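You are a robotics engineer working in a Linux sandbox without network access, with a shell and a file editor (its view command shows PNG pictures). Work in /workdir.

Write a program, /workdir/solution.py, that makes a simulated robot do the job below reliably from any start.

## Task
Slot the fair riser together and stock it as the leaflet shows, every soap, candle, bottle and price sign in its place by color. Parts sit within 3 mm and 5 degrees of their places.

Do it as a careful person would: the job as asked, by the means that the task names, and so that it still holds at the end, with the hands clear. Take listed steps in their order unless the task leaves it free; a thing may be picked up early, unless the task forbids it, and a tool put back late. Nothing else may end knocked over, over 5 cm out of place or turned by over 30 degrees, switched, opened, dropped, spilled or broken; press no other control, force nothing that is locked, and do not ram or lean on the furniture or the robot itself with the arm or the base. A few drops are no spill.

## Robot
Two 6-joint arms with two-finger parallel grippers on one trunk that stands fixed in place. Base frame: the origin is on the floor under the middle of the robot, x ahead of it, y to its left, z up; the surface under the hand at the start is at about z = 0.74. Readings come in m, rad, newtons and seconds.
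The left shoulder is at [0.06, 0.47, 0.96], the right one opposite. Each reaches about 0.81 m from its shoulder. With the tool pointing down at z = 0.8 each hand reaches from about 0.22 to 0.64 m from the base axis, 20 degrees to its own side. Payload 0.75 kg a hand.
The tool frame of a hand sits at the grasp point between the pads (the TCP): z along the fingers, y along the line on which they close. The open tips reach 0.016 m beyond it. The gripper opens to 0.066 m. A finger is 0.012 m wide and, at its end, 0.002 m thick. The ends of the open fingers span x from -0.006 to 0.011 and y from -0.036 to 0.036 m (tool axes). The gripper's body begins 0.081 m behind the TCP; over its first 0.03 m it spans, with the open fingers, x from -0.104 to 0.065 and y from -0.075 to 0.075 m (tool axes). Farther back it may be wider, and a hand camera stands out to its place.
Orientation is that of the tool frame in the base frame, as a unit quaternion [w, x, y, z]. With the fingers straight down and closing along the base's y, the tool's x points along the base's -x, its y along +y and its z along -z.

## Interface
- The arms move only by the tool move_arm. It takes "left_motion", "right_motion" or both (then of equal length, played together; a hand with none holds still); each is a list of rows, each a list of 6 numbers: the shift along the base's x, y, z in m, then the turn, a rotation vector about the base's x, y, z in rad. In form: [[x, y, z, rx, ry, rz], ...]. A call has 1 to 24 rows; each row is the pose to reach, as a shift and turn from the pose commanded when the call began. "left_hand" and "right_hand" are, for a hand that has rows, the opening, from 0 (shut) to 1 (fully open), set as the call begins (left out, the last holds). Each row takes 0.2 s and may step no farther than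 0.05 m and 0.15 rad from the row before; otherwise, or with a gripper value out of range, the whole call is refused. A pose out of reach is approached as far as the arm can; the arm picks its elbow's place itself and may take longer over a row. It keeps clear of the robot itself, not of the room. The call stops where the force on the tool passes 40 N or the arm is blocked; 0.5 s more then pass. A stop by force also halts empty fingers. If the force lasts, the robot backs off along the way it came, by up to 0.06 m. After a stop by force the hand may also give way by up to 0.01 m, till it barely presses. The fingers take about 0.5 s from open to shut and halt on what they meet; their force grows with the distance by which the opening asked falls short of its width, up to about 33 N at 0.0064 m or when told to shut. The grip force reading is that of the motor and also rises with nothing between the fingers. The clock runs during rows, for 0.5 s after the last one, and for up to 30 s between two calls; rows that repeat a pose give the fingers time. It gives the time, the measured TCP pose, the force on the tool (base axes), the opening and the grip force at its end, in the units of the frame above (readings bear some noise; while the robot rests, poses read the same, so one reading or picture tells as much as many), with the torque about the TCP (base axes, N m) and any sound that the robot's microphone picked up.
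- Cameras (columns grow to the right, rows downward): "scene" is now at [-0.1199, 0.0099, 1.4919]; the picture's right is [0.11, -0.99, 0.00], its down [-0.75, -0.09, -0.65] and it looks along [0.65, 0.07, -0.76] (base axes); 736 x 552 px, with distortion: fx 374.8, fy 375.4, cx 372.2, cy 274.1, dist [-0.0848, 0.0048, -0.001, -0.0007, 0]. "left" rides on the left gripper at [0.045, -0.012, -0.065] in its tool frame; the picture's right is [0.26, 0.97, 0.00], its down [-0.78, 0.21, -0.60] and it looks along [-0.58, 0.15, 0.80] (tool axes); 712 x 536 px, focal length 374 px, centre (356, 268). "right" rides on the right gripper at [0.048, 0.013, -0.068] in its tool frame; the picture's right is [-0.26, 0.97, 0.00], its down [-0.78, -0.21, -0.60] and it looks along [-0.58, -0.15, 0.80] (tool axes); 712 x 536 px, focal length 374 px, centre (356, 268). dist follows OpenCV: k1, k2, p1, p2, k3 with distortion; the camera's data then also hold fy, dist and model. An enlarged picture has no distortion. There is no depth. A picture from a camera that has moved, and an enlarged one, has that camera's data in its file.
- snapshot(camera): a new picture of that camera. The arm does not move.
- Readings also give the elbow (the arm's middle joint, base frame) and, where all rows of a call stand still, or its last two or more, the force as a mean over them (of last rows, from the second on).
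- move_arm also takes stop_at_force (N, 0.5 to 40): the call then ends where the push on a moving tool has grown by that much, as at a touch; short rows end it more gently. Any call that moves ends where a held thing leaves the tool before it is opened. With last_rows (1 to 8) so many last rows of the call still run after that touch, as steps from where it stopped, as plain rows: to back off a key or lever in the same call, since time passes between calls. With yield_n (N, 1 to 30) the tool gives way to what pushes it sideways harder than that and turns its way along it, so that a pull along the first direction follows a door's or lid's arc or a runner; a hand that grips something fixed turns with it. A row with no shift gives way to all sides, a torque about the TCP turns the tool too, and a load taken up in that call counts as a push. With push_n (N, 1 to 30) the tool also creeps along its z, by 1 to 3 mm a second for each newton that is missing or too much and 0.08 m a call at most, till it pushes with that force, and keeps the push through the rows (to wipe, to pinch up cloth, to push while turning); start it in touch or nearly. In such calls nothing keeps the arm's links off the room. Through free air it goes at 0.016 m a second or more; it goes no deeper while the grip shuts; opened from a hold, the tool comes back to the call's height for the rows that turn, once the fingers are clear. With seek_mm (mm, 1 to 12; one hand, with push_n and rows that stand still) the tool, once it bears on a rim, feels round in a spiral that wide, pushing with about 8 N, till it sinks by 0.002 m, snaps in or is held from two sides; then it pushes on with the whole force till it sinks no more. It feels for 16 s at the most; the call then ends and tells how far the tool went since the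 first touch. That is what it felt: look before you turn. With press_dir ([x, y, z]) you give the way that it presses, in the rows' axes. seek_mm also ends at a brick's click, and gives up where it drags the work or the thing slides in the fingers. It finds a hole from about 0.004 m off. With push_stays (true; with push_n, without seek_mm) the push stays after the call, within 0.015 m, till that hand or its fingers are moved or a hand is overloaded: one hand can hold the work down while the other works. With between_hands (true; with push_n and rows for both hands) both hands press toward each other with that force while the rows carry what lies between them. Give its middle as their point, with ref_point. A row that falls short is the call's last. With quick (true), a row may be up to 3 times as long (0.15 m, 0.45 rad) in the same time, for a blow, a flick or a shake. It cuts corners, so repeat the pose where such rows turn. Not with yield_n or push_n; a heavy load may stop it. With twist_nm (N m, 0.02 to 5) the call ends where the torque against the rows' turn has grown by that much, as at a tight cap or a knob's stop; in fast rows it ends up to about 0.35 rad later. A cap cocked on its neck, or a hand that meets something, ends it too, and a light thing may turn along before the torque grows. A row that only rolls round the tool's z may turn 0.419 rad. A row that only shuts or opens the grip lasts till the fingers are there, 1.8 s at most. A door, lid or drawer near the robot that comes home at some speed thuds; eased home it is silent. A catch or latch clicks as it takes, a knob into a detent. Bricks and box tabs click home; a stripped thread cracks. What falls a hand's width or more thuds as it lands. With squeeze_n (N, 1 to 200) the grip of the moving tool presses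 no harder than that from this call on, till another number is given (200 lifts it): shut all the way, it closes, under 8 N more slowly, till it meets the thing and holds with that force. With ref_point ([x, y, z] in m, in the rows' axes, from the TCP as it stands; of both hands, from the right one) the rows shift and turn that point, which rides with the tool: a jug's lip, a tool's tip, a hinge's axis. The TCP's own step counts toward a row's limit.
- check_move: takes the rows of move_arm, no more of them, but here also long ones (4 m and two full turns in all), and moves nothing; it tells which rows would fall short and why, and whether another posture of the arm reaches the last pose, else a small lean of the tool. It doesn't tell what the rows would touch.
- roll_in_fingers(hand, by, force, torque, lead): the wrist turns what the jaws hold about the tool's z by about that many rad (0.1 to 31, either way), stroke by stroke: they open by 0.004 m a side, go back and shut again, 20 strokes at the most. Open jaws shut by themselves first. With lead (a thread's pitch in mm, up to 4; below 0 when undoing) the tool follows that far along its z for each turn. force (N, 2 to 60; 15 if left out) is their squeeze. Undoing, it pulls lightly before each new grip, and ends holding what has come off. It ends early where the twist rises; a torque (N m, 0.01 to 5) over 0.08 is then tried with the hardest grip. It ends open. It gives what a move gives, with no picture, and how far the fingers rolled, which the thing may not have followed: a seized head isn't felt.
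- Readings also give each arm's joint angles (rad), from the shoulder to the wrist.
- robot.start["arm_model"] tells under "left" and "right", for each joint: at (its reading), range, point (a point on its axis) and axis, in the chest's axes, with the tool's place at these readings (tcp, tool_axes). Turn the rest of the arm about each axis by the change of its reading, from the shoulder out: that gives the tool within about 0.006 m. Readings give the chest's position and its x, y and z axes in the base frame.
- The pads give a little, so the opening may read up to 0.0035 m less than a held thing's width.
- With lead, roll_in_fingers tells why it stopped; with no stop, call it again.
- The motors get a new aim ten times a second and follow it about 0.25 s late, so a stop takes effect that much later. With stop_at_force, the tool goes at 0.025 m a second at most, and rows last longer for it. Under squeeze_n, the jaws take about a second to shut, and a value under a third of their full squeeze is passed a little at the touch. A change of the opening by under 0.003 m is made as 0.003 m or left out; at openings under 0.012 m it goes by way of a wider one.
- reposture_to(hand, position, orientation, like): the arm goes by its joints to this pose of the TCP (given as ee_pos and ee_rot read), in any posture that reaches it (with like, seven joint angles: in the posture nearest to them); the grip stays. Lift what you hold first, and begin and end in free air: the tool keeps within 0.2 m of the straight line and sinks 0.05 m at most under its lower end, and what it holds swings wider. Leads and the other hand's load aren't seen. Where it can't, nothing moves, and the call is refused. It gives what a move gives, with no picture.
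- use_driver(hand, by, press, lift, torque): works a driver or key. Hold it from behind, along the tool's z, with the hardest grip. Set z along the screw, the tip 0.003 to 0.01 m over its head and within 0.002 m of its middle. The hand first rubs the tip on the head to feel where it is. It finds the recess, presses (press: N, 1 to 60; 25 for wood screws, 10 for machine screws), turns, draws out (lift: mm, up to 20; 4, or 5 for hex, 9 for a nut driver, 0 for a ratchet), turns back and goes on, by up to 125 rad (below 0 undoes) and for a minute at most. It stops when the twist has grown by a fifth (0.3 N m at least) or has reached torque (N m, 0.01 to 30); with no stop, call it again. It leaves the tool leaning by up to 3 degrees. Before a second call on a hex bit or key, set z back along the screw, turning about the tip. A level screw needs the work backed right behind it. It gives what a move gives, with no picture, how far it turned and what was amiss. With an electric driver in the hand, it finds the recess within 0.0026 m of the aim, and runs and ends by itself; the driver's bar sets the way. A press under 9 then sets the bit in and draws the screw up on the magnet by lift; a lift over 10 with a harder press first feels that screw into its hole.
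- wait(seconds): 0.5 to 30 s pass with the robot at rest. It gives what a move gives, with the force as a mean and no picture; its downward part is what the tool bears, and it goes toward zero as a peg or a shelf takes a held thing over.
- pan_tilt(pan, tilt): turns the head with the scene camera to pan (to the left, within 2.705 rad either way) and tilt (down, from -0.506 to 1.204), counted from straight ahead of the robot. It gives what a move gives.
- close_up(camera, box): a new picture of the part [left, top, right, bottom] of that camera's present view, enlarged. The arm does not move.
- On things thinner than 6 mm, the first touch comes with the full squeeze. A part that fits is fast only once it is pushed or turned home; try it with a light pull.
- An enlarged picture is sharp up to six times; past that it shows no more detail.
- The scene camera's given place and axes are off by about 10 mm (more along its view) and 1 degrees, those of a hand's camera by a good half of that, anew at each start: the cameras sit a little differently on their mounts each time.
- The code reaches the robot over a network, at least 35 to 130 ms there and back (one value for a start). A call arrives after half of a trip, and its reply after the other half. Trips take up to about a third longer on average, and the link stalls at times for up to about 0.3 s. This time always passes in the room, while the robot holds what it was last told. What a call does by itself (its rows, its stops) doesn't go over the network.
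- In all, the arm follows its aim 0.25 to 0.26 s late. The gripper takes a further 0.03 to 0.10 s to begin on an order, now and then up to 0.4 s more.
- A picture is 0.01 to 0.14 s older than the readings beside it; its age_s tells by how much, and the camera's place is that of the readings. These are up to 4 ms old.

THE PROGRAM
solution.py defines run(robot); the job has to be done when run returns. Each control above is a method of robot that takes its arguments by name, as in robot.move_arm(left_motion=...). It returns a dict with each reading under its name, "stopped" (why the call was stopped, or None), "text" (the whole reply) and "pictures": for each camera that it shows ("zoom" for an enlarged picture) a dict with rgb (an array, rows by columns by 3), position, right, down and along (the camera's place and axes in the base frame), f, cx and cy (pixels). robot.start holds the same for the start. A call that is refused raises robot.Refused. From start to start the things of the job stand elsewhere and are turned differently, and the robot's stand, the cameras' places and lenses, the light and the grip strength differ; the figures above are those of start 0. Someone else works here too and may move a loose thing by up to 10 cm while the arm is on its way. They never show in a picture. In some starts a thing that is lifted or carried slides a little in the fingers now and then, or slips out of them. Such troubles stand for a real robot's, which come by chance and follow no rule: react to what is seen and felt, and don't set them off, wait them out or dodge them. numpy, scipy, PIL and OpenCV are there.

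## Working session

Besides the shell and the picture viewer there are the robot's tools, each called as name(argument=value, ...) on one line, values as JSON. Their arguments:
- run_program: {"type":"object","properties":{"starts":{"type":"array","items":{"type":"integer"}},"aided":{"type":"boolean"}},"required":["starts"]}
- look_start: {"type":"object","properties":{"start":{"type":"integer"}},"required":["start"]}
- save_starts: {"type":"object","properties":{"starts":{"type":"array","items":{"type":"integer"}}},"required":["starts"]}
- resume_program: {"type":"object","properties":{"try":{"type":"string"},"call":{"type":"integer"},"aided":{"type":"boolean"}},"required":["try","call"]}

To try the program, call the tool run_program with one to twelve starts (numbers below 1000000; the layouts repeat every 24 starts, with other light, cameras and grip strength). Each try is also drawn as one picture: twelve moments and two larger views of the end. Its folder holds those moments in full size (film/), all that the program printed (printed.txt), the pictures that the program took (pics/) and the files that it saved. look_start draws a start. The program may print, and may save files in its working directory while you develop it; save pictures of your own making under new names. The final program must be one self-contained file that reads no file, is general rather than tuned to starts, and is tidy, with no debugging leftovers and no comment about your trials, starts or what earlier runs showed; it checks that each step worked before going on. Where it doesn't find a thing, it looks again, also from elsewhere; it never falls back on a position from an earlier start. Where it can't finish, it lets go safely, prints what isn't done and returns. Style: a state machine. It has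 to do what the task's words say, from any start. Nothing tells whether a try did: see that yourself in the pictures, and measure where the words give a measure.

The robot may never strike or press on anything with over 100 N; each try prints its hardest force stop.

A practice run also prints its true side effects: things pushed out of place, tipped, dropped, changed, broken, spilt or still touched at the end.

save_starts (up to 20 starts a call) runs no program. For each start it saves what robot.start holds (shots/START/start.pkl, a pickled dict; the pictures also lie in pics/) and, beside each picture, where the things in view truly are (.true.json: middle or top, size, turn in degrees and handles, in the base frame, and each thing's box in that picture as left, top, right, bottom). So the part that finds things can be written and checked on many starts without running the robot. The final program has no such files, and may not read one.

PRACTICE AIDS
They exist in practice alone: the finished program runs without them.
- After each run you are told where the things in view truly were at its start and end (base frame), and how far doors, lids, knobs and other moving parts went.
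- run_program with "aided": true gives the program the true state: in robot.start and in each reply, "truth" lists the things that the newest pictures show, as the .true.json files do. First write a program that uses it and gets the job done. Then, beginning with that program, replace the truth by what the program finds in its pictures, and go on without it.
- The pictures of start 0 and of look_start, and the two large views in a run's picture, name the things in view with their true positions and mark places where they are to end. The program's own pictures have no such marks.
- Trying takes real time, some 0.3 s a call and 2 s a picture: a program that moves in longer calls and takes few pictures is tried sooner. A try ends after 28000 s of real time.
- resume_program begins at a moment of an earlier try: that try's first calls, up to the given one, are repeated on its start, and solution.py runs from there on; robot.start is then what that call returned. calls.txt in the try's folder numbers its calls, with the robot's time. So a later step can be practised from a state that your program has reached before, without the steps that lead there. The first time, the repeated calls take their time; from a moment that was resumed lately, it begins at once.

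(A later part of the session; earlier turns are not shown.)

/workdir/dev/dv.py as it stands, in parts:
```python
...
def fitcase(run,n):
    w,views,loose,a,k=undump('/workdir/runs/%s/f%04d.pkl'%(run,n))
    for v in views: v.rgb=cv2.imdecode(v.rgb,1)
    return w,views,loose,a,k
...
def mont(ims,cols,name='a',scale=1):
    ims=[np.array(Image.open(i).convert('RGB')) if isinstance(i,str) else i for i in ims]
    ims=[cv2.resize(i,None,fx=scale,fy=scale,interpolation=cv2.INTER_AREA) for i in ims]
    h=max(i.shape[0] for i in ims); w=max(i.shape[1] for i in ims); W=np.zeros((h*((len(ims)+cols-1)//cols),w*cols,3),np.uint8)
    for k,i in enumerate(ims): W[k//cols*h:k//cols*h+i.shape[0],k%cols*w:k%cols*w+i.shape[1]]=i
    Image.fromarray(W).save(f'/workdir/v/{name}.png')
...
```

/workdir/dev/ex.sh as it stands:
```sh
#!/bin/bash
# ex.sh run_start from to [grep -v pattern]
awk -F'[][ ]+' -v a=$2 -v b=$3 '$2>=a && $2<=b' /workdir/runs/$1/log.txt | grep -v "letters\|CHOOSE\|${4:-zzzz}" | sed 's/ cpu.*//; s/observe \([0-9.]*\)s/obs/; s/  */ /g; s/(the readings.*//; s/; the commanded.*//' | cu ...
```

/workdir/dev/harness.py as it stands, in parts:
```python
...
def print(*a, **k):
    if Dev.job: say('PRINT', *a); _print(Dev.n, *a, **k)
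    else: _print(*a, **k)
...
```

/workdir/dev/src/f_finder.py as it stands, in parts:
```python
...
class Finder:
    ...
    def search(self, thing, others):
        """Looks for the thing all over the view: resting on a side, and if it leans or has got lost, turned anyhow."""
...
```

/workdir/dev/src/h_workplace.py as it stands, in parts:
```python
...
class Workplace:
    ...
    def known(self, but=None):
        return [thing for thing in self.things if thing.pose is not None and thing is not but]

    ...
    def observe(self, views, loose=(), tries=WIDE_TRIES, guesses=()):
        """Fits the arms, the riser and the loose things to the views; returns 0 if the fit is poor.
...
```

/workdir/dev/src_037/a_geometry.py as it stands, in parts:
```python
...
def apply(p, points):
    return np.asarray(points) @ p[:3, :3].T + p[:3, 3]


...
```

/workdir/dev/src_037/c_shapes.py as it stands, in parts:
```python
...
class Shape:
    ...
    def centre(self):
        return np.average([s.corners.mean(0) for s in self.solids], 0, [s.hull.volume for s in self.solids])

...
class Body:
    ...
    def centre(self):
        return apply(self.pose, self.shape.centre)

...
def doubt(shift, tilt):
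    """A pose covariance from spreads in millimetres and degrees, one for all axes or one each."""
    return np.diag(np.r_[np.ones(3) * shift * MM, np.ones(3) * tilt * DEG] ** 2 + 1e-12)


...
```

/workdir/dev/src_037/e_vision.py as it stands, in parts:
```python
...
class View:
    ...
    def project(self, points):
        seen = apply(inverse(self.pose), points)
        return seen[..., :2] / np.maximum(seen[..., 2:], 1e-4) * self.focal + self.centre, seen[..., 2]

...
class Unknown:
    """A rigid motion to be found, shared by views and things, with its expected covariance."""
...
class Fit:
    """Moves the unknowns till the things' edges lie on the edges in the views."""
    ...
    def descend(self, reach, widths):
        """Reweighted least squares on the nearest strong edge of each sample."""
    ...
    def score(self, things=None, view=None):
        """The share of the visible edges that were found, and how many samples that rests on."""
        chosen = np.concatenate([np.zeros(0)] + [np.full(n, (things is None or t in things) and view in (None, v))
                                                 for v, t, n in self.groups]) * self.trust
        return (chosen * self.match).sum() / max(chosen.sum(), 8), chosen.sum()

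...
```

```bash
cd /workdir/dev; W=130 bash ex.sh 037_start89 36 270 "move\|obs q\|settle\|ALIGN\|INSERT\|WITHDRAW" | head -84
```

```text
[ 37 84] obs q0.79 n1 l:0.80/283 key 0.79/98 left side(-1.6 -0.5 1.5 |-0.1 1.2 0.6) left(0.1 1.5 0.3 |-0.3 0.0 0.3)
[ 40 87] obs q0.82 n1 l:0.83/280 key 0.85/95 left side(-0.3 0.0 -0.1 |-0.0 0.1 -0.1)
[ 40 87] GRASP left side left 
[ 46 102] ROUTE left side left 
[ 46 102] BRING left side left 
[ 49 105] obs q0.76 n1 S:0.91/784 key 0.84/153 l:0.80/196 key 0.86/76 left side(-1.0 -3.6 -7.8 |-0.3 0.0 0.6) left(-0.8 -0.5 -1.7 
[ 49 105] to seat (-13.0 1.4 25.4 |0.3 -0.0 0.6) misfit 13.01
[ 53 112] obs q0.70 n1 S:0.90/759 key 0.84/155 l:0.75/179 key 0.83/73 left side(0.2 0.2 0.3 |0.0 0.0 0.1)
[ 53 112] to seat (-0.7 0.4 12.6 |0.1 0.0 -0.0) misfit 0.73
[ 62 137] obs q0.75 n1 S:0.90/758 key 0.84/153 l:0.79/187 key 0.86/75 left side(-0.4 0.0 0.1 |0.0 0.1 -0.0)
[ 62 137] to seat (-0.3 -0.3 14.2 |-0.2 0.1 0.1) misfit 0.43
[ 63 140] nudge -8.1 (-0.3 0.0 -5.0 |0.1 0.5 0.3) F [-3.0, 1.4, 3.2]
[ 64 142] nudge -8.1 (1.2 -2.9 -1.8 |-0.6 0.3 0.7) F [-1.8, 0.5, 6.5]
[ 66 142] obs q0.71 n1 S:0.90/739 key 0.83/143 l:0.77/178 key 0.87/68 left side(-1.5 3.4 1.0 |0.8 0.6 -0.6)
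[ 66 142] to seat (-1.0 0.1 8.5 |0.1 1.5 0.5) misfit 1.01
[ 69 144] obs q0.77 n1 S:0.90/767 key 0.84/151 l:0.80/193 key 0.86/75 left side(0.5 0.5 -0.0 |-0.0 -0.0 -0.1)
[ 69 144] to seat (-3.0 -0.3 22.0 |-0.1 2.2 0.6) misfit 3.08
[ 73 151] obs q0.74 n1 S:0.90/772 key 0.83/152 l:0.78/191 key 0.85/76 left side(0.2 -0.2 -0.5 |0.0 -0.0 0.1)
[ 73 151] to seat (-0.8 0.5 14.5 |0.1 0.3 0.2) misfit 0.80
[ 77 159] obs q0.73 n1 S:0.90/761 key 0.83/153 l:0.77/194 key 0.84/74 left side(-0.2 -0.2 0.2 |-0.0 0.0 -0.0)
[ 77 159] to seat (-0.1 -0.1 14.4 |0.0 -0.1 -0.1) misfit 0.30
[ 78 162] nudge -8.2 (-0.1 -0.6 -5.6 |-0.1 0.6 0.6) F [-1.1, 1.7, 4.0]
[ 79 164] nudge -8.2 (0.5 -2.2 -1.7 |-0.6 0.5 0.6) F [1.6, 0.9, 6.7]
[ 81 164] obs q0.71 n1 S:0.89/738 key 0.81/143 l:0.77/185 key 0.88/69 left side(-1.0 3.0 1.1 |0.6 0.5 -0.7)
[ 81 164] to seat (-0.8 0.2 8.3 |-0.0 1.5 0.5) misfit 0.79
[ 81 164] FEEL left side left 
[ 82 181] TEXT ['the left tool went since the first touch: [0.0034, 0.0009, -0.0071]']
[ 84 181] obs q0.71 n1 S:0.90/737 key 0.83/140 l:0.76/183 key 0.85/66 left side(-1.0 3.3 3.1 |0.2 0.2 -1.1)
[ 84 181] to seat (0.6 0.3 5.9 |-0.5 2.5 0.3) misfit 0.66
[ 87 183] obs q0.79 n1 S:0.91/775 key 0.85/147 l:0.80/209 key 0.82/73 left side(1.8 -4.8 -1.1 |-2.3 -0.7 -0.6)
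[ 87 183] to seat (11.0 6.5 19.6 |-1.9 1.4 2.2) misfit 11.08
[ 91 191] obs q0.76 n1 S:0.90/774 key 0.83/155 l:0.79/198 key 0.84/73 left side(0.1 0.0 -0.1 |-0.1 -0.0 -0.0)
[ 91 191] to seat (1.2 1.7 12.8 |0.1 -0.2 0.6) misfit 2.45
[ 98 209] obs q0.75 n1 S:0.91/768 key 0.84/153 l:0.79/190 key 0.87/72 left side(0.1 -0.1 -0.2 |-0.0 -0.1 0.0)
[ 98 209] to seat (-0.2 0.2 14.2 |-0.1 -0.0 0.2) misfit 0.45
[ 100 215] nudge -8.1 (-0.2 -0.4 -4.9 |-0.4 0.6 0.4) F [-0.7, 1.7, 5.0]
[ 101 217] nudge -8.1 (0.7 -3.4 -1.7 |-0.8 0.4 0.7) F [-3.0, 1.5, 7.4]
[ 103 217] obs q0.74 n1 S:0.89/739 key 0.83/142 l:0.78/195 key 0.87/70 left side(-1.0 3.8 1.1 |1.2 0.5 -0.4)
[ 103 217] to seat (-1.4 0.1 8.6 |0.0 1.5 0.6) misfit 1.42
[ 103 217] FEEL left side left 
[ 104 228] TEXT ['the left tool went since the first touch: [0.0036, -0.0081, -0.0065]']
[ 106 228] obs q0.75 n1 S:0.89/732 key 0.81/141 l:0.78/225 key 0.84/74 left side(-3.6 14.0 5.0 |2.8 1.4 -2.7) base(-0.3 0.2 -0.0 |
[ 106 228] to seat (-1.0 0.1 7.7 |2.8 3.2 0.5) misfit 1.11
[ 109 230] obs q0.75 n1 S:0.91/766 key 0.84/149 l:0.77/218 key 0.81/78 left side(4.1 -7.3 -3.2 |-2.5 -1.6 0.5)
[ 109 230] to seat (8.4 2.8 16.2 |0.2 2.1 1.8) misfit 8.47
[ 113 238] obs q0.73 n1 S:0.90/777 key 0.85/154 l:0.78/207 key 0.86/79 left side(0.3 -0.3 -0.3 |-0.1 -0.1 0.0)
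[ 113 238] to seat (-0.7 1.5 13.2 |-0.3 0.1 0.2) misfit 1.76
[ 117 246] obs q0.74 n1 S:0.90/759 key 0.84/152 l:0.78/206 key 0.86/77 left side(-0.1 -0.3 0.0 |-0.1 -0.0 0.1)
[ 117 246] to seat (0.2 -0.2 13.6 |-0.1 0.0 0.4) misfit 0.65
[ 124 269] nudge -8.1 (0.3 -2.0 -5.2 |-0.5 0.3 0.4) F [-4.1, 1.5, 4.8]
[ 125 271] nudge -8.1 (0.9 -1.3 -2.5 |-0.6 0.6 0.7) F [-4.6, 2.1, 6.6]
[ 127 271] obs q0.74 n1 S:0.90/740 key 0.83/142 l:0.78/212 key 0.85/73 left side(-1.3 3.0 1.3 |0.8 0.6 -0.6)
[ 127 271] to seat (-0.7 0.2 7.9 |-0.3 1.7 0.5) misfit 0.76
[ 127 271] FEEL left side left 
[ 128 289] TEXT ['the left tool went since the first touch: [0.0015, 0.0009, -0.008]']
[ 130 289] obs q0.75 n1 S:0.90/733 key 0.85/144 l:0.77/225 key 0.82/73 left side(-3.2 6.5 6.4 |-0.5 0.9 -2.8)
[ 130 289] to seat (0.5 0.1 4.9 |-1.5 2.0 0.4) misfit 0.57
[ 133 291] obs q0.73 n1 S:0.91/784 key 0.83/153 l:0.76/232 key 0.82/78 left side(3.4 -5.2 -2.8 |-2.6 -1.3 -0.4) left(0.2 0.2 -1.0 
[ 133 291] to seat (4.8 4.7 14.1 |-3.6 1.8 1.3) misfit 6.12
[ 137 298] obs q0.71 n1 S:0.90/774 key 0.84/151 l:0.75/232 key 0.85/76 left side(0.2 -1.3 0.5 |-0.3 -0.1 0.2) left(-0.1 -0.4 0.8 |
[ 137 298] to seat (2.4 3.4 13.3 |-0.1 -0.2 0.6) misfit 4.12
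[ 146 323] obs q0.77 n1 S:0.90/777 key 0.82/152 l:0.80/232 key 0.86/78 left side(0.6 -0.6 -0.6 |-0.2 -0.2 0.2)
[ 146 323] to seat (1.2 2.8 12.5 |-0.3 0.4 0.8) misfit 3.77
[ 154 350] nudge -8.9 (-0.1 -1.8 -5.1 |-0.3 0.3 0.3) F [-3.3, 0.9, 5.8]
[ 155 352] nudge -8.9 (1.9 -3.7 -0.3 |-1.1 0.4 0.8) F [-6.0, 0.6, 9.5]
[ 157 352] obs q0.75 n1 S:0.90/758 key 0.83/149 l:0.78/239 key 0.83/74 left side(-2.3 2.8 1.9 |1.7 0.9 0.7)
[ 157 352] to seat (3.7 0.7 12.4 |0.4 1.4 2.5) misfit 3.79
[ 160 354] obs q0.78 n1 S:0.90/774 key 0.82/151 l:0.79/237 key 0.80/76 left side(0.9 -1.7 -0.6 |-0.6 -0.3 0.2)
[ 160 354] to seat (4.8 2.9 19.7 |-0.0 1.7 3.0) misfit 6.42
[ 164 362] obs q0.76 n1 S:0.90/774 key 0.83/152 l:0.79/223 key 0.84/76 left side(0.3 -0.5 -0.2 |-0.1 -0.1 0.1)
[ 164 362] to seat (4.9 4.7 14.1 |0.0 -0.5 0.6) misfit 5.36
[ 173 386] obs q0.78 n1 S:0.91/773 key 0.83/151 l:0.80/229 key 0.84/78 left side(0.6 -0.3 -0.5 |-0.1 -0.2 0.1)
[ 173 386] to seat (5.0 4.3 13.4 |-0.1 -0.3 1.0) misfit 5.50
[ 181 413] nudge -8.2 (-0.5 -2.5 -3.2 |-0.5 0.5 0.4) F [-4.1, 1.1, 5.7]
[ 183 413] obs q0.76 n1 S:0.90/765 key 0.82/141 l:0.79/214 key 0.85/71 left side(0.3 0.6 -0.2 |0.5 -0.1 0.3)
[ 183 413] to seat (4.3 2.9 11.1 |-0.0 0.2 1.3) misfit 4.41
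[ 186 415] obs q0.79 n1 S:0.91/779 key 0.83/151 l:0.81/226 key 0.82/78 left side(0.3 -0.9 -0.3 |-0.3 -0.1 0.1)
[ 186 415] to seat (5.1 5.8 21.0 |-0.2 0.8 1.7) misfit 7.89
[ 190 423] obs q0.73 n1 S:0.90/775 key 0.84/153 l:0.77/219 key 0.85/73 left side(-0.4 -0.3 -0.5 |-0.0 0.0 0.1)
[ 190 423] to seat (4.1 4.8 14.8 |-0.1 -0.1 0.9) misfit 5.85
[ 199 448] obs q0.76 n1 S:0.91/777 key 0.84/153 l:0.79/219 key 0.83/78 left side(0.8 -0.4 0.0 |-0.1 -0.2 0.2)
[ 199 448] to seat (4.9 4.8 13.0 |-0.1 -0.2 0.8) misfit 5.69
[ 207 475] nudge -8.1 (0.2 -2.5 -2.7 |-0.6 0.5 0.4) F [-4.1, 0.9, 7.3]
[ 209 475] obs q0.75 n1 S:0.90/771 key 0.83/149 l:0.79/213 key 0.85/72 left side(-0.2 1.0 -0.0 |0.7 0.1 0.4)
```

```bash
cd /workdir/dev; cat > t46.py <<'E'
# insertion attempts: pose before and after the first lowering
import re,glob,collections,numpy as np
seqs=[]; cnt=collections.Counter()
for d in sorted(glob.glob('/workdir/runs/03[567]_start*')):
    cur=None; last=None; pend=None
    for l in open(d+'/log.txt'):
        m=re.search(r'\]\s+(BRING|ALIGN|INSERT|WITHDRAW|RELEASE|FEEL) (\w+ ?\w*) (left|right)',l)
        s=re.search(r'to seat \((.*?)\)',l)
        if s:
            last=np.array(s.group(1).replace('|',' ').split(),float)
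            if pend is not None: cur['a'].append([pend,last,None]); pend=None
        if m:
            st=m.group(1)
            if st=='BRING': cur=dict(run=d[-11:],name=m.group(2),a=[]); seqs.append(cur); pend=None
            if cur is None: continue
            if st=='INSERT' and prev=='ALIGN': pend=last
            elif prev=='INSERT' and cur['a'] and cur['a'][-1][2] is None and st!='INSERT': cur['a'][-1][2]=st
            prev=st
H=collections.defaultdict(collections.Counter)
for s in seqs: H[s['name'].split()[-1]][len(s['a'])]+=1
for k,v in H.items(): print(k,sorted(v.items()))
for s in seqs:
    if len(s['a'])>=3 and 'start91' not in s['run']:
        print(s['run'],s['name'],' ; '.join('%s %.1f,%.1f,%.1f>%.1f,%.1f,%.1f z%.0f'%((a[2] or '?')[0],*a[0][[0,1,5]],*a[1][[0,1,5,2]]) for a in s['a'][:5]))
E
python t46.py
```

```text
Traceback (most recent call last):
  File "/workdir/dev/t46.py", line 17, in <module>
    elif prev=='INSERT' and cur['a'] and cur['a'][-1][2] is None and st!='INSERT': cur['a'][-1][2]=st
         ^^^^
NameError: name 'prev' is not defined
```

```bash
cd /workdir/dev; sed -i 's/cur=None; last=None; pend=None/cur=None; last=None; pend=None; prev=None/' t46.py; python t46.py
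```

```text
side [(1, 59), (2, 7), (3, 4), (8, 1)]
shelf [(0, 1), (1, 103), (2, 2)]
header [(1, 34), (2, 2), (4, 1)]
rail [(0, 1), (1, 31), (2, 3)]
bottle [(1, 101), (2, 1)]
candle [(0, 2), (1, 101), (3, 1)]
soap [(0, 3), (1, 97), (2, 4)]
sign [(0, 3), (1, 100), (2, 9), (3, 3), (5, 2), (8, 11)]
035_start35 teal candle W -0.0,0.0,0.1>0.5,1.6,0.1 z5 ; F -0.2,-0.2,0.3>-0.0,-0.0,0.2 z4 ; R -0.6,-0.4,-0.2>-0.6,0.1,-0.0 z2
035_start37 right side W 0.6,-0.2,0.3>0.4,0.4,0.2 z6 ; W 0.1,-0.4,0.1>-3.3,0.1,-0.1 z7 ; R 0.0,0.0,-0.1>0.9,0.1,-0.0 z0
035_start43 left side W 0.3,-0.5,-0.0>-1.0,0.1,0.5 z8 ; F 0.4,0.0,0.2>-1.1,-0.0,0.6 z8 ; R -0.4,0.4,0.3>-0.2,0.2,0.4 z1
035_start65 pink sign W -0.1,-0.4,-0.0>-0.4,0.9,-0.2 z11 ; W -0.2,-0.7,0.1>-0.5,0.7,-0.0 z3 ; W 0.4,-0.9,-0.2>-3.6,1.3,0.8 z12 ; W -0.1,0.0,-0.3>2.1,3.1,-0.1 z11 ; F 0.8,-0.4,-0.1>2.3,1.5,-0.1 z11
035_start65 pink sign W 0.4,-0.0,0.2>1.4,2.5,-0.2 z11 ; F -0.2,0.3,-0.1>1.3,1.5,0.1 z11 ; F -0.4,-0.3,0.1>2.4,2.6,-0.3 z11 ; W -2.7,0.4,0.8>-0.2,-0.1,0.6 z3 ; W -1.5,-2.1,0.3>-0.1,-1.2,0.6 z3
035_start65 pink sign W -0.8,0.0,-0.4>0.8,-2.9,-0.7 z12 ; F 0.6,-0.1,0.2>0.6,-1.6,-0.1 z12 ; F -1.1,-0.1,-0.5>-1.0,-2.0,-0.8 z12 ; F 0.5,0.3,-0.3>0.9,-2.3,-0.3 z11 ; F -0.9,0.5,-0.2>0.9,-1.5,0.3 z10
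035_start65 pink sign W 0.7,-0.2,0.3>0.9,-3.3,-0.2 z12 ; F 0.9,-0.2,0.8>1.0,-1.8,0.4 z10 ; W 0.7,-0.1,0.9>-0.4,-0.9,-0.3 z4 ; F -1.1,-0.7,-0.2>0.5,-2.1,0.2 z12 ; W 0.6,-0.9,0.0>1.1,-3.2,0.4 z10
035_start69 blue sign W -0.3,0.3,0.1>-0.1,1.0,0.1 z11 ; F -0.4,-0.2,-0.0>-0.1,0.3,0.1 z11 ; F -0.3,-0.2,-0.0>-0.3,-0.1,-0.2 z11 ; F -0.3,-0.3,-0.2>-0.3,0.4,0.4 z11 ; F -0.8,-1.0,0.4>-1.9,-0.1,0.4 z11
035_start69 blue sign W 0.2,-0.6,0.3>0.5,-0.2,-0.3 z13 ; F 0.5,0.9,-0.4>0.8,-1.6,-0.8 z13 ; F 0.3,-0.8,-0.1>0.4,-0.7,0.1 z13
035_start69 blue sign W 0.3,0.1,-0.0>-2.6,0.2,1.5 z14 ; W -0.4,2.1,0.8>2.8,-1.7,-2.1 z15 ; W 0.2,1.0,0.3>4.0,-1.2,-2.9 z15 ; F 0.8,0.6,0.4>0.9,-0.4,0.2 z13 ; W -0.0,1.2,0.2>0.1,5.4,0.4 z13
035_start69 blue sign W 0.4,-0.2,0.3>0.9,-0.5,0.0 z13 ; F 0.4,0.1,-0.0>0.8,-2.1,-0.5 z13 ; F -1.6,1.8,0.1>0.3,0.3,0.1 z13 ; F 0.2,0.7,0.2>0.7,-0.4,-0.1 z12 ; F 2.2,0.4,0.3>1.2,0.4,0.3 z12
035_start69 blue sign W 0.2,-0.6,-0.2>0.8,-0.9,-0.6 z13 ; F 0.7,-0.4,-0.0>0.3,0.0,-0.1 z12 ; F -0.4,0.4,0.2>0.4,-0.8,-0.4 z12 ; F 0.8,-0.8,-0.1>0.6,-0.6,-0.8 z12 ; F 0.2,0.3,0.4>0.8,0.8,0.2 z12
036_start55 yellow sign W 4.3,3.8,0.2>5.3,5.2,-0.5 z9 ; W 3.9,4.3,0.0>4.4,5.5,-0.3 z9 ; W 4.5,4.0,-0.1>5.3,5.7,-0.1 z9 ; W 4.8,3.7,0.1>3.9,5.8,0.0 z9 ; W 4.3,3.4,-0.1>3.5,4.5,-0.2 z9
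036_start56 right side W -0.3,-0.1,0.2>-1.4,0.0,0.5 z6 ; F -0.3,-0.6,0.0>-1.8,0.4,0.1 z6 ; F 0.1,-0.8,-0.0>1.1,-0.3,-0.1 z6
036_start64 header W 0.2,0.4,0.1>-0.6,-0.8,-0.3 z15 ; W 0.2,-0.2,0.0>0.2,-1.0,-0.3 z13 ; W -0.6,1.6,-0.1>0.1,-0.9,-0.3 z12 ; R 0.3,0.5,0.1>0.9,-0.2,0.4 z2
037_start87 left side W 0.7,0.0,-0.1>-0.4,0.1,0.5 z8 ; F 1.5,0.1,0.1>-1.1,0.4,0.3 z8 ; R 0.9,0.8,0.1>0.1,-0.4,0.0 z1
037_start89 left side W -0.3,-0.3,0.1>-1.0,0.1,0.5 z8 ; F -0.1,-0.1,-0.1>-0.8,0.2,0.5 z8 ; F -0.2,0.2,0.2>-1.4,0.1,0.6 z9 ; F 0.2,-0.2,0.4>-0.7,0.2,0.5 z8 ; W 1.2,2.8,0.8>3.7,0.7,2.5 z12
037_start93 blue sign W -1.0,-0.2,-0.0>-0.9,0.8,0.6 z11 ; F 1.7,-0.2,0.1>-1.1,0.4,0.3 z13 ; R 0.2,-0.6,-0.1>-0.1,0.8,0.3 z3
```

```bash
cd /workdir/dev; grep -n "def difference" -A4 src/a_geometry.py; grep -n "def twist" -A5 src/a_geometry.py; W=190 bash ex.sh 037_start83 596 660 "move\|settle" | head -40;  W=190 bash ex.sh 037_start87 655 690 "move\|settle" | head -24;  W=190 bash ex.sh 037_start89 1006 1028 "move\|settle" | head -24
```

```text
78:def difference(a, b):
79-    """The shift and turn that lead from pose a to pose b."""
80-    return np.r_[b[:3, 3] - a[:3, 3], turn_vector(b[:3, :3] @ a[:3, :3].T)]
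81-
82-
72:def twist(change, pivot):
73-    """The motion that shifts `pivot` by change[:3] and turns about it by change[3:]."""
74-    rotation = turn(change[3:])
75-    return pose(pivot + change[:3] - rotation @ pivot, rotation)
76-
77-
[ 596 1015] obs q0.69 n2 l:0.74/274 key 0.81/121 pink soap(1.8 -1.8 -0.6 |-2.4 -0.5 0.2)
[ 596 1015] GRASP pink soap left 
[ 599 1020] ROUTE pink soap left 
[ 599 1020] BRING pink soap left 
[ 602 1026] observe FAILED [0.49 0.49 0.49 0.49 0.49 0.49 0.49 0.49 0.48 0.48 0.49 0.48]
[ 602 1026] obs q0.51 n2 S:0.79/626 key 0.51/74 pink soap(1.5 0.8 2.5 |0.1 -0.6 -0.0)
[ 602 1026] to seat (-11.2 1.4 32.9 |-0.0 -0.7 0.1) misfit 11.29
[ 602 1026] ALIGN pink soap left 
[ 606 1038] obs q0.52 n12 S:0.79/575 key 0.47/74 l:0.79/491 key 0.66/139 pink soap(0.5 -0.1 0.6 |-0.3 -2.2 0.1) left(-1.0 -0.0 -0.2 |-0.1 -0.1 0.1)
[ 606 1038] to seat (-0.0 0.1 7.9 |-0.4 -2.5 0.1) misfit 0.09
[ 606 1038] INSERT pink soap left 
[ 607 1045] nudge -9.9 (0.5 -1.2 -7.3 |-0.2 -0.2 -0.1) F [1.6, -1.6, 8.3]
[ 609 1045] observe FAILED [0.49 0.48 0.48 0.49 0.38 0.38 0.5 0.48 0.49 0.48 0.48 0.35]
[ 609 1045] observe FAILED [0.42 0.42]
[ 609 1045] PRINT insert: the pink soap is not seen in the hand
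[ 609 1045] RECOVER pink soap left 
[ 610 1053] INSPECT pink soap left 
[ 612 1053] obs q0.53 n34 S:0.80/584 key 0.48/66 l:0.79/541 key 0.67/151 pink soap(-0.2 0.1 0.3 |-0.1 -0.1 0.1)
[ 612 1053] to seat (-0.4 -1.0 18.6 |-0.6 -2.7 -0.5) misfit 1.05
[ 612 1053] ROUTE pink soap left 
[ 612 1053] BRING pink soap left 
[ 615 1070] observe FAILED [0.48 0.49 0.48 0.48 0.48 0.49 0.48 0.48 0.48 0.48 0.48 0.48]
[ 615 1070] observe FAILED [0.5 0.5]
[ 615 1070] PRINT bring: the pink soap is not seen in the hand
[ 615 1070] RECOVER pink soap left 
[ 615 1070] INSPECT pink soap left 
[ 617 1070] observe FAILED [0.48 0.48 0.47 0.48 0.48 0.47 0.47 0.47 0.47 0.47 0.48 0.48 0.48 0.3 0.47 0.29 0.47 0.35 0.47 0.32 0.53 0.32 0.32 0.31 0.53 0.41 0.35 0.4 0.53 0.39 0.4 0.39 0.36 
[ 618 1091] PRINT inspect: the pink soap is not seen in the hand
[ 618 1091] RECOVER pink soap left 
[ 618 1091] INSPECT pink soap left 
[ 620 1091] obs q0.60 n34 S:0.83/865 key 0.57/83 l:0.68/305 key 0.63/151 pink soap(0.0 -0.3 0.2 |0.3 0.3 -0.3) left(-0.3 -0.3 -0.2 |0.0 0.1 -0.2)
[ 620 1091] ROUTE pink soap left 
[ 620 1091] BRING pink soap left 
[ 623 1104] observe FAILED [0.45 0.45 0.46 0.45 0.46 0.45 0.45 0.45 0.45 0.45 0.45 0.44]
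[ 623 1104] observe FAILED [0.44 0.44]
[ 623 1104] PRINT bring: the pink soap is not seen in the hand
[ 623 1104] RECOVER pink soap left 
[ 623 1104] INSPECT pink soap left 
[ 623 1104] PUT_AWAY pink soap left 
[ 623 1104] SET_DOWN pink soap left 
[ 659 1230] obs q0.54 n12 S:0.82/738 key 0.65/94 l:0.67/428 key 0.51/136 green soap(0.1 -0.0 0.0 |0.0 -0.1 -0.1)
[ 659 1230] to seat (-0.3 -0.2 8.4 |0.1 -0.1 -0.0) misfit 0.28
[ 659 1230] INSERT green soap left 
[ 660 1236] nudge -10.4 (-0.0 -0.3 -7.9 |-0.2 -0.0 -0.0) F [-2.5, 2.7, 6.6]
[ 662 1236] obs q0.51 n12 S:0.82/703 key 0.66/64 l:0.68/407 key 0.48/109 green soap(0.7 0.3 0.4 |0.5 -1.6 0.2)
[ 662 1236] to seat (0.4 -0.4 0.9 |0.5 -1.7 0.2) misfit 0.47
[ 662 1236] RELEASE green soap left 
[ 666 1244] obs q0.66 n1 S:0.82/820 key 0.73/106 l:0.75/556 key 0.64/108 green soap(2.9 -0.5 0.0 |0.8 -4.2 0.7) left(0.2 0.3 0.7 |-0.0 -0.1 -0.0)
[ 666 1244] to seat (3.1 -0.5 -0.0 |0.8 -4.2 0.7) misfit 3.35
[ 666 1244] PRINT release: the green soap has not stayed in its place
[ 666 1244] RECOVER green soap left 
[ 666 1244] REVIEW green soap left 
[ 670 1248] obs q0.75 n1 S:0.87/763 
[ 670 1248] LOCATE green soap left 
[ 673 1254] obs q0.75 n1 l:0.76/736 
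[ 673 1254] seek grso 0.48 MOVED 5
[ 673 1254] obs q0.65 n1 l:0.75/787 key 0.65/78 green soap(0.2 -0.1 -0.5 |0.2 -0.1 0.0)
[ 673 1254] to seat (-0.6 0.4 3.7 |0.3 0.4 -179.4) misfit 46.37
[ 673 1254] PLAN green soap left 
[ 673 1254] pick ('left', 'cost 2.0', 'at [ 9. -0. 30.] z [-0.26 0. -0.97] y [-0. -1. 0.]') 0.0s
[ 673 1254] APPROACH green soap left at [ 9. -0. 30.] z [-0.26 0. -0.97] y [-0. -1. 0.]
[ 676 1258] obs q0.64 n1 l:0.74/505 key 0.64/99 green soap(0.2 0.5 -0.1 |0.1 -0.0 0.4)
[ 676 1258] to seat (-0.3 0.8 3.6 |0.3 0.5 -179.0) misfit 46.83
[ 679 1262] obs q0.61 n12 l:0.73/470 key 0.61/116 green soap(-0.1 0.2 -0.3 |-0.0 -0.1 0.1)
[1008 1893] obs q0.77 n1 S:0.81/531 key 0.77/38 r:0.82/260 key 0.82/47 pink sign(0.1 0.2 0.4 |-0.1 -0.2 -0.2)
[1008 1893] to seat (-0.2 0.4 12.6 |0.0 -0.3 -0.2) misfit 0.40
[1008 1893] INSERT pink sign right 
[1009 1896] nudge -7.3 (-0.4 0.2 -7.0 |0.1 0.1 0.0) F [0.0, 1.6, 4.2]
[1010 1898] nudge -7.3 (0.8 0.6 -4.8 |0.0 -0.2 -0.5) F [3.6, 4.2, 10.6]
[1012 1898] obs q0.64 n12 S:0.77/472 key 0.52/14 r:0.84/200 key 0.87/29 pink sign(-0.5 -0.5 0.4 |-0.3 0.6 -0.2)
[1012 1898] to seat (-0.1 0.6 1.1 |-0.2 0.3 -0.7) misfit 0.56
[1012 1898] RELEASE pink sign right 
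[1016 1907] obs q0.78 n1 S:0.82/581 key 0.79/44 r:0.82/356 key 0.79/37 pink sign(0.3 0.9 3.1 |-0.7 -0.4 -0.5) right(-0.3 -0.1 -0.1 |0.1 -0.1 0.0)
[1016 1907] to seat (0.2 0.7 3.1 |-0.7 -0.4 -0.5) misfit 0.74
[1016 1907] PRINT release: the pink sign has not stayed in its place
[1016 1907] RECOVER pink sign right 
[1016 1907] REVIEW pink sign right 
[1020 1911] obs q0.75 n1 S:0.84/765 
[1020 1911] LOCATE pink sign right 
[1023 1916] obs q0.75 n1 r:0.78/656 right(-0.9 -0.3 -1.4 |-0.1 -0.1 0.1)
[1023 1916] seek pisi 0.16
[1027 1924] obs q0.75 n1 l:0.79/393 left(-0.4 -0.3 0.7 |-0.2 -0.1 0.1)
[1027 1924] seek pisi 0.19
```

```bash
cd /workdir/dev; grep -n "def soap_shape" -A16 src/d_parts.py; cat > t47.py <<'E'
# crops of the key thing after observe, with each edge sample coloured by its match
from dv import *
ims=[]
for a in sys.argv[1:]:
    run,n=a.split(':'); w,views,loose,aa,k=fitcase(run,int(n)); t=loose[0]
    r=w.observe(views,loose,*aa,**k)
    f=Fit(views,[t],w.known()+[w.bench],[Unknown([t],t.centre,doubt(0.5,0.5))])
    f.descend(4,(1,.8,.8)); i0=0
    for v,_,cnt in f.groups:
        idx=f.seen[v,t,5]; P=v.project(apply(t.pose,t.shape.edges[idx,0]))[0]; m=f.match[i0:i0+cnt]; i0+=cnt
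        u,z=v.project(t.centre[None]); u=u[0].astype(int); r_=int(1.25*t.shape.radius*v.focal/z[0]); K=400/(2*r_)
        im=np.pad(v.rgb,((900,900),(900,900),(0,0)))[u[1]+900-r_:u[1]+900+r_,u[0]+900-r_:u[0]+900+r_]; im=cv2.resize(im,(400,400),interpolation=cv2.INTER_CUBIC)
        for p,mm_,tr in zip((P-(u-r_)+0.5)*K,m,t.shape.edge_trust[idx]): cv2.circle(im,(int(p[0]),int(p[1])),2 if tr>0.6 else 1,(0,255,0) if mm_>0.5 else (255,255,0) if mm_>0.25 else (255,0,0),-1)
        cv2.putText(im,'%s %.2f'%(a[9:],f.score([t],v)[0]),(5,25),0,0.7,(255,0,255),2); ims.append(im)
mont(ims,4,scale=0.9)
E
python t47.py 037_start83:609 037_start83:623 037_start87:662 037_start87:666
```

```text
129:def soap_shape(colour):
130-    shape = Shape()
131-    shape.block(-23, 23, -10, 10, 0, 42, chamfer=1)
132-    for z, (x, y) in itertools.product((15.2, 26.8), ((23, 10), (-23, -10))):
133-        shape.line((x, y, z), (-x, y, z), *[np.sign(y) * LEFT] * 2)
134-        shape.line((x, y, z), (x, -y, z), *[np.sign(x) * AHEAD] * 2)
135-    shape.coat(colour, lambda x, y, z: abs(z - 21) > 7)
136-    shape.nearly_square()
137-    shape.set_feet(-23, 23)
138-    upside_down = pose([0, 0, 0.042], about(0, np.pi))
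139-    shape.symmetries = np.concatenate([HALF_TURNS, HALF_TURNS @ upside_down])
140-    shape.pinch([(0, 0, 21), (0, 0, 30), (-9, 0, 30), (9, 0, 30)], LEFT, 20)
141-    shape.pinch([(0, 0, 21), (0, 0, 30)], AHEAD, 46, 0.2)
142-    shape.pinch([(0, 0, 21)], UP, 42, 0.2)
143-    shape.stands_alone = True
144-    return shape
145-
```

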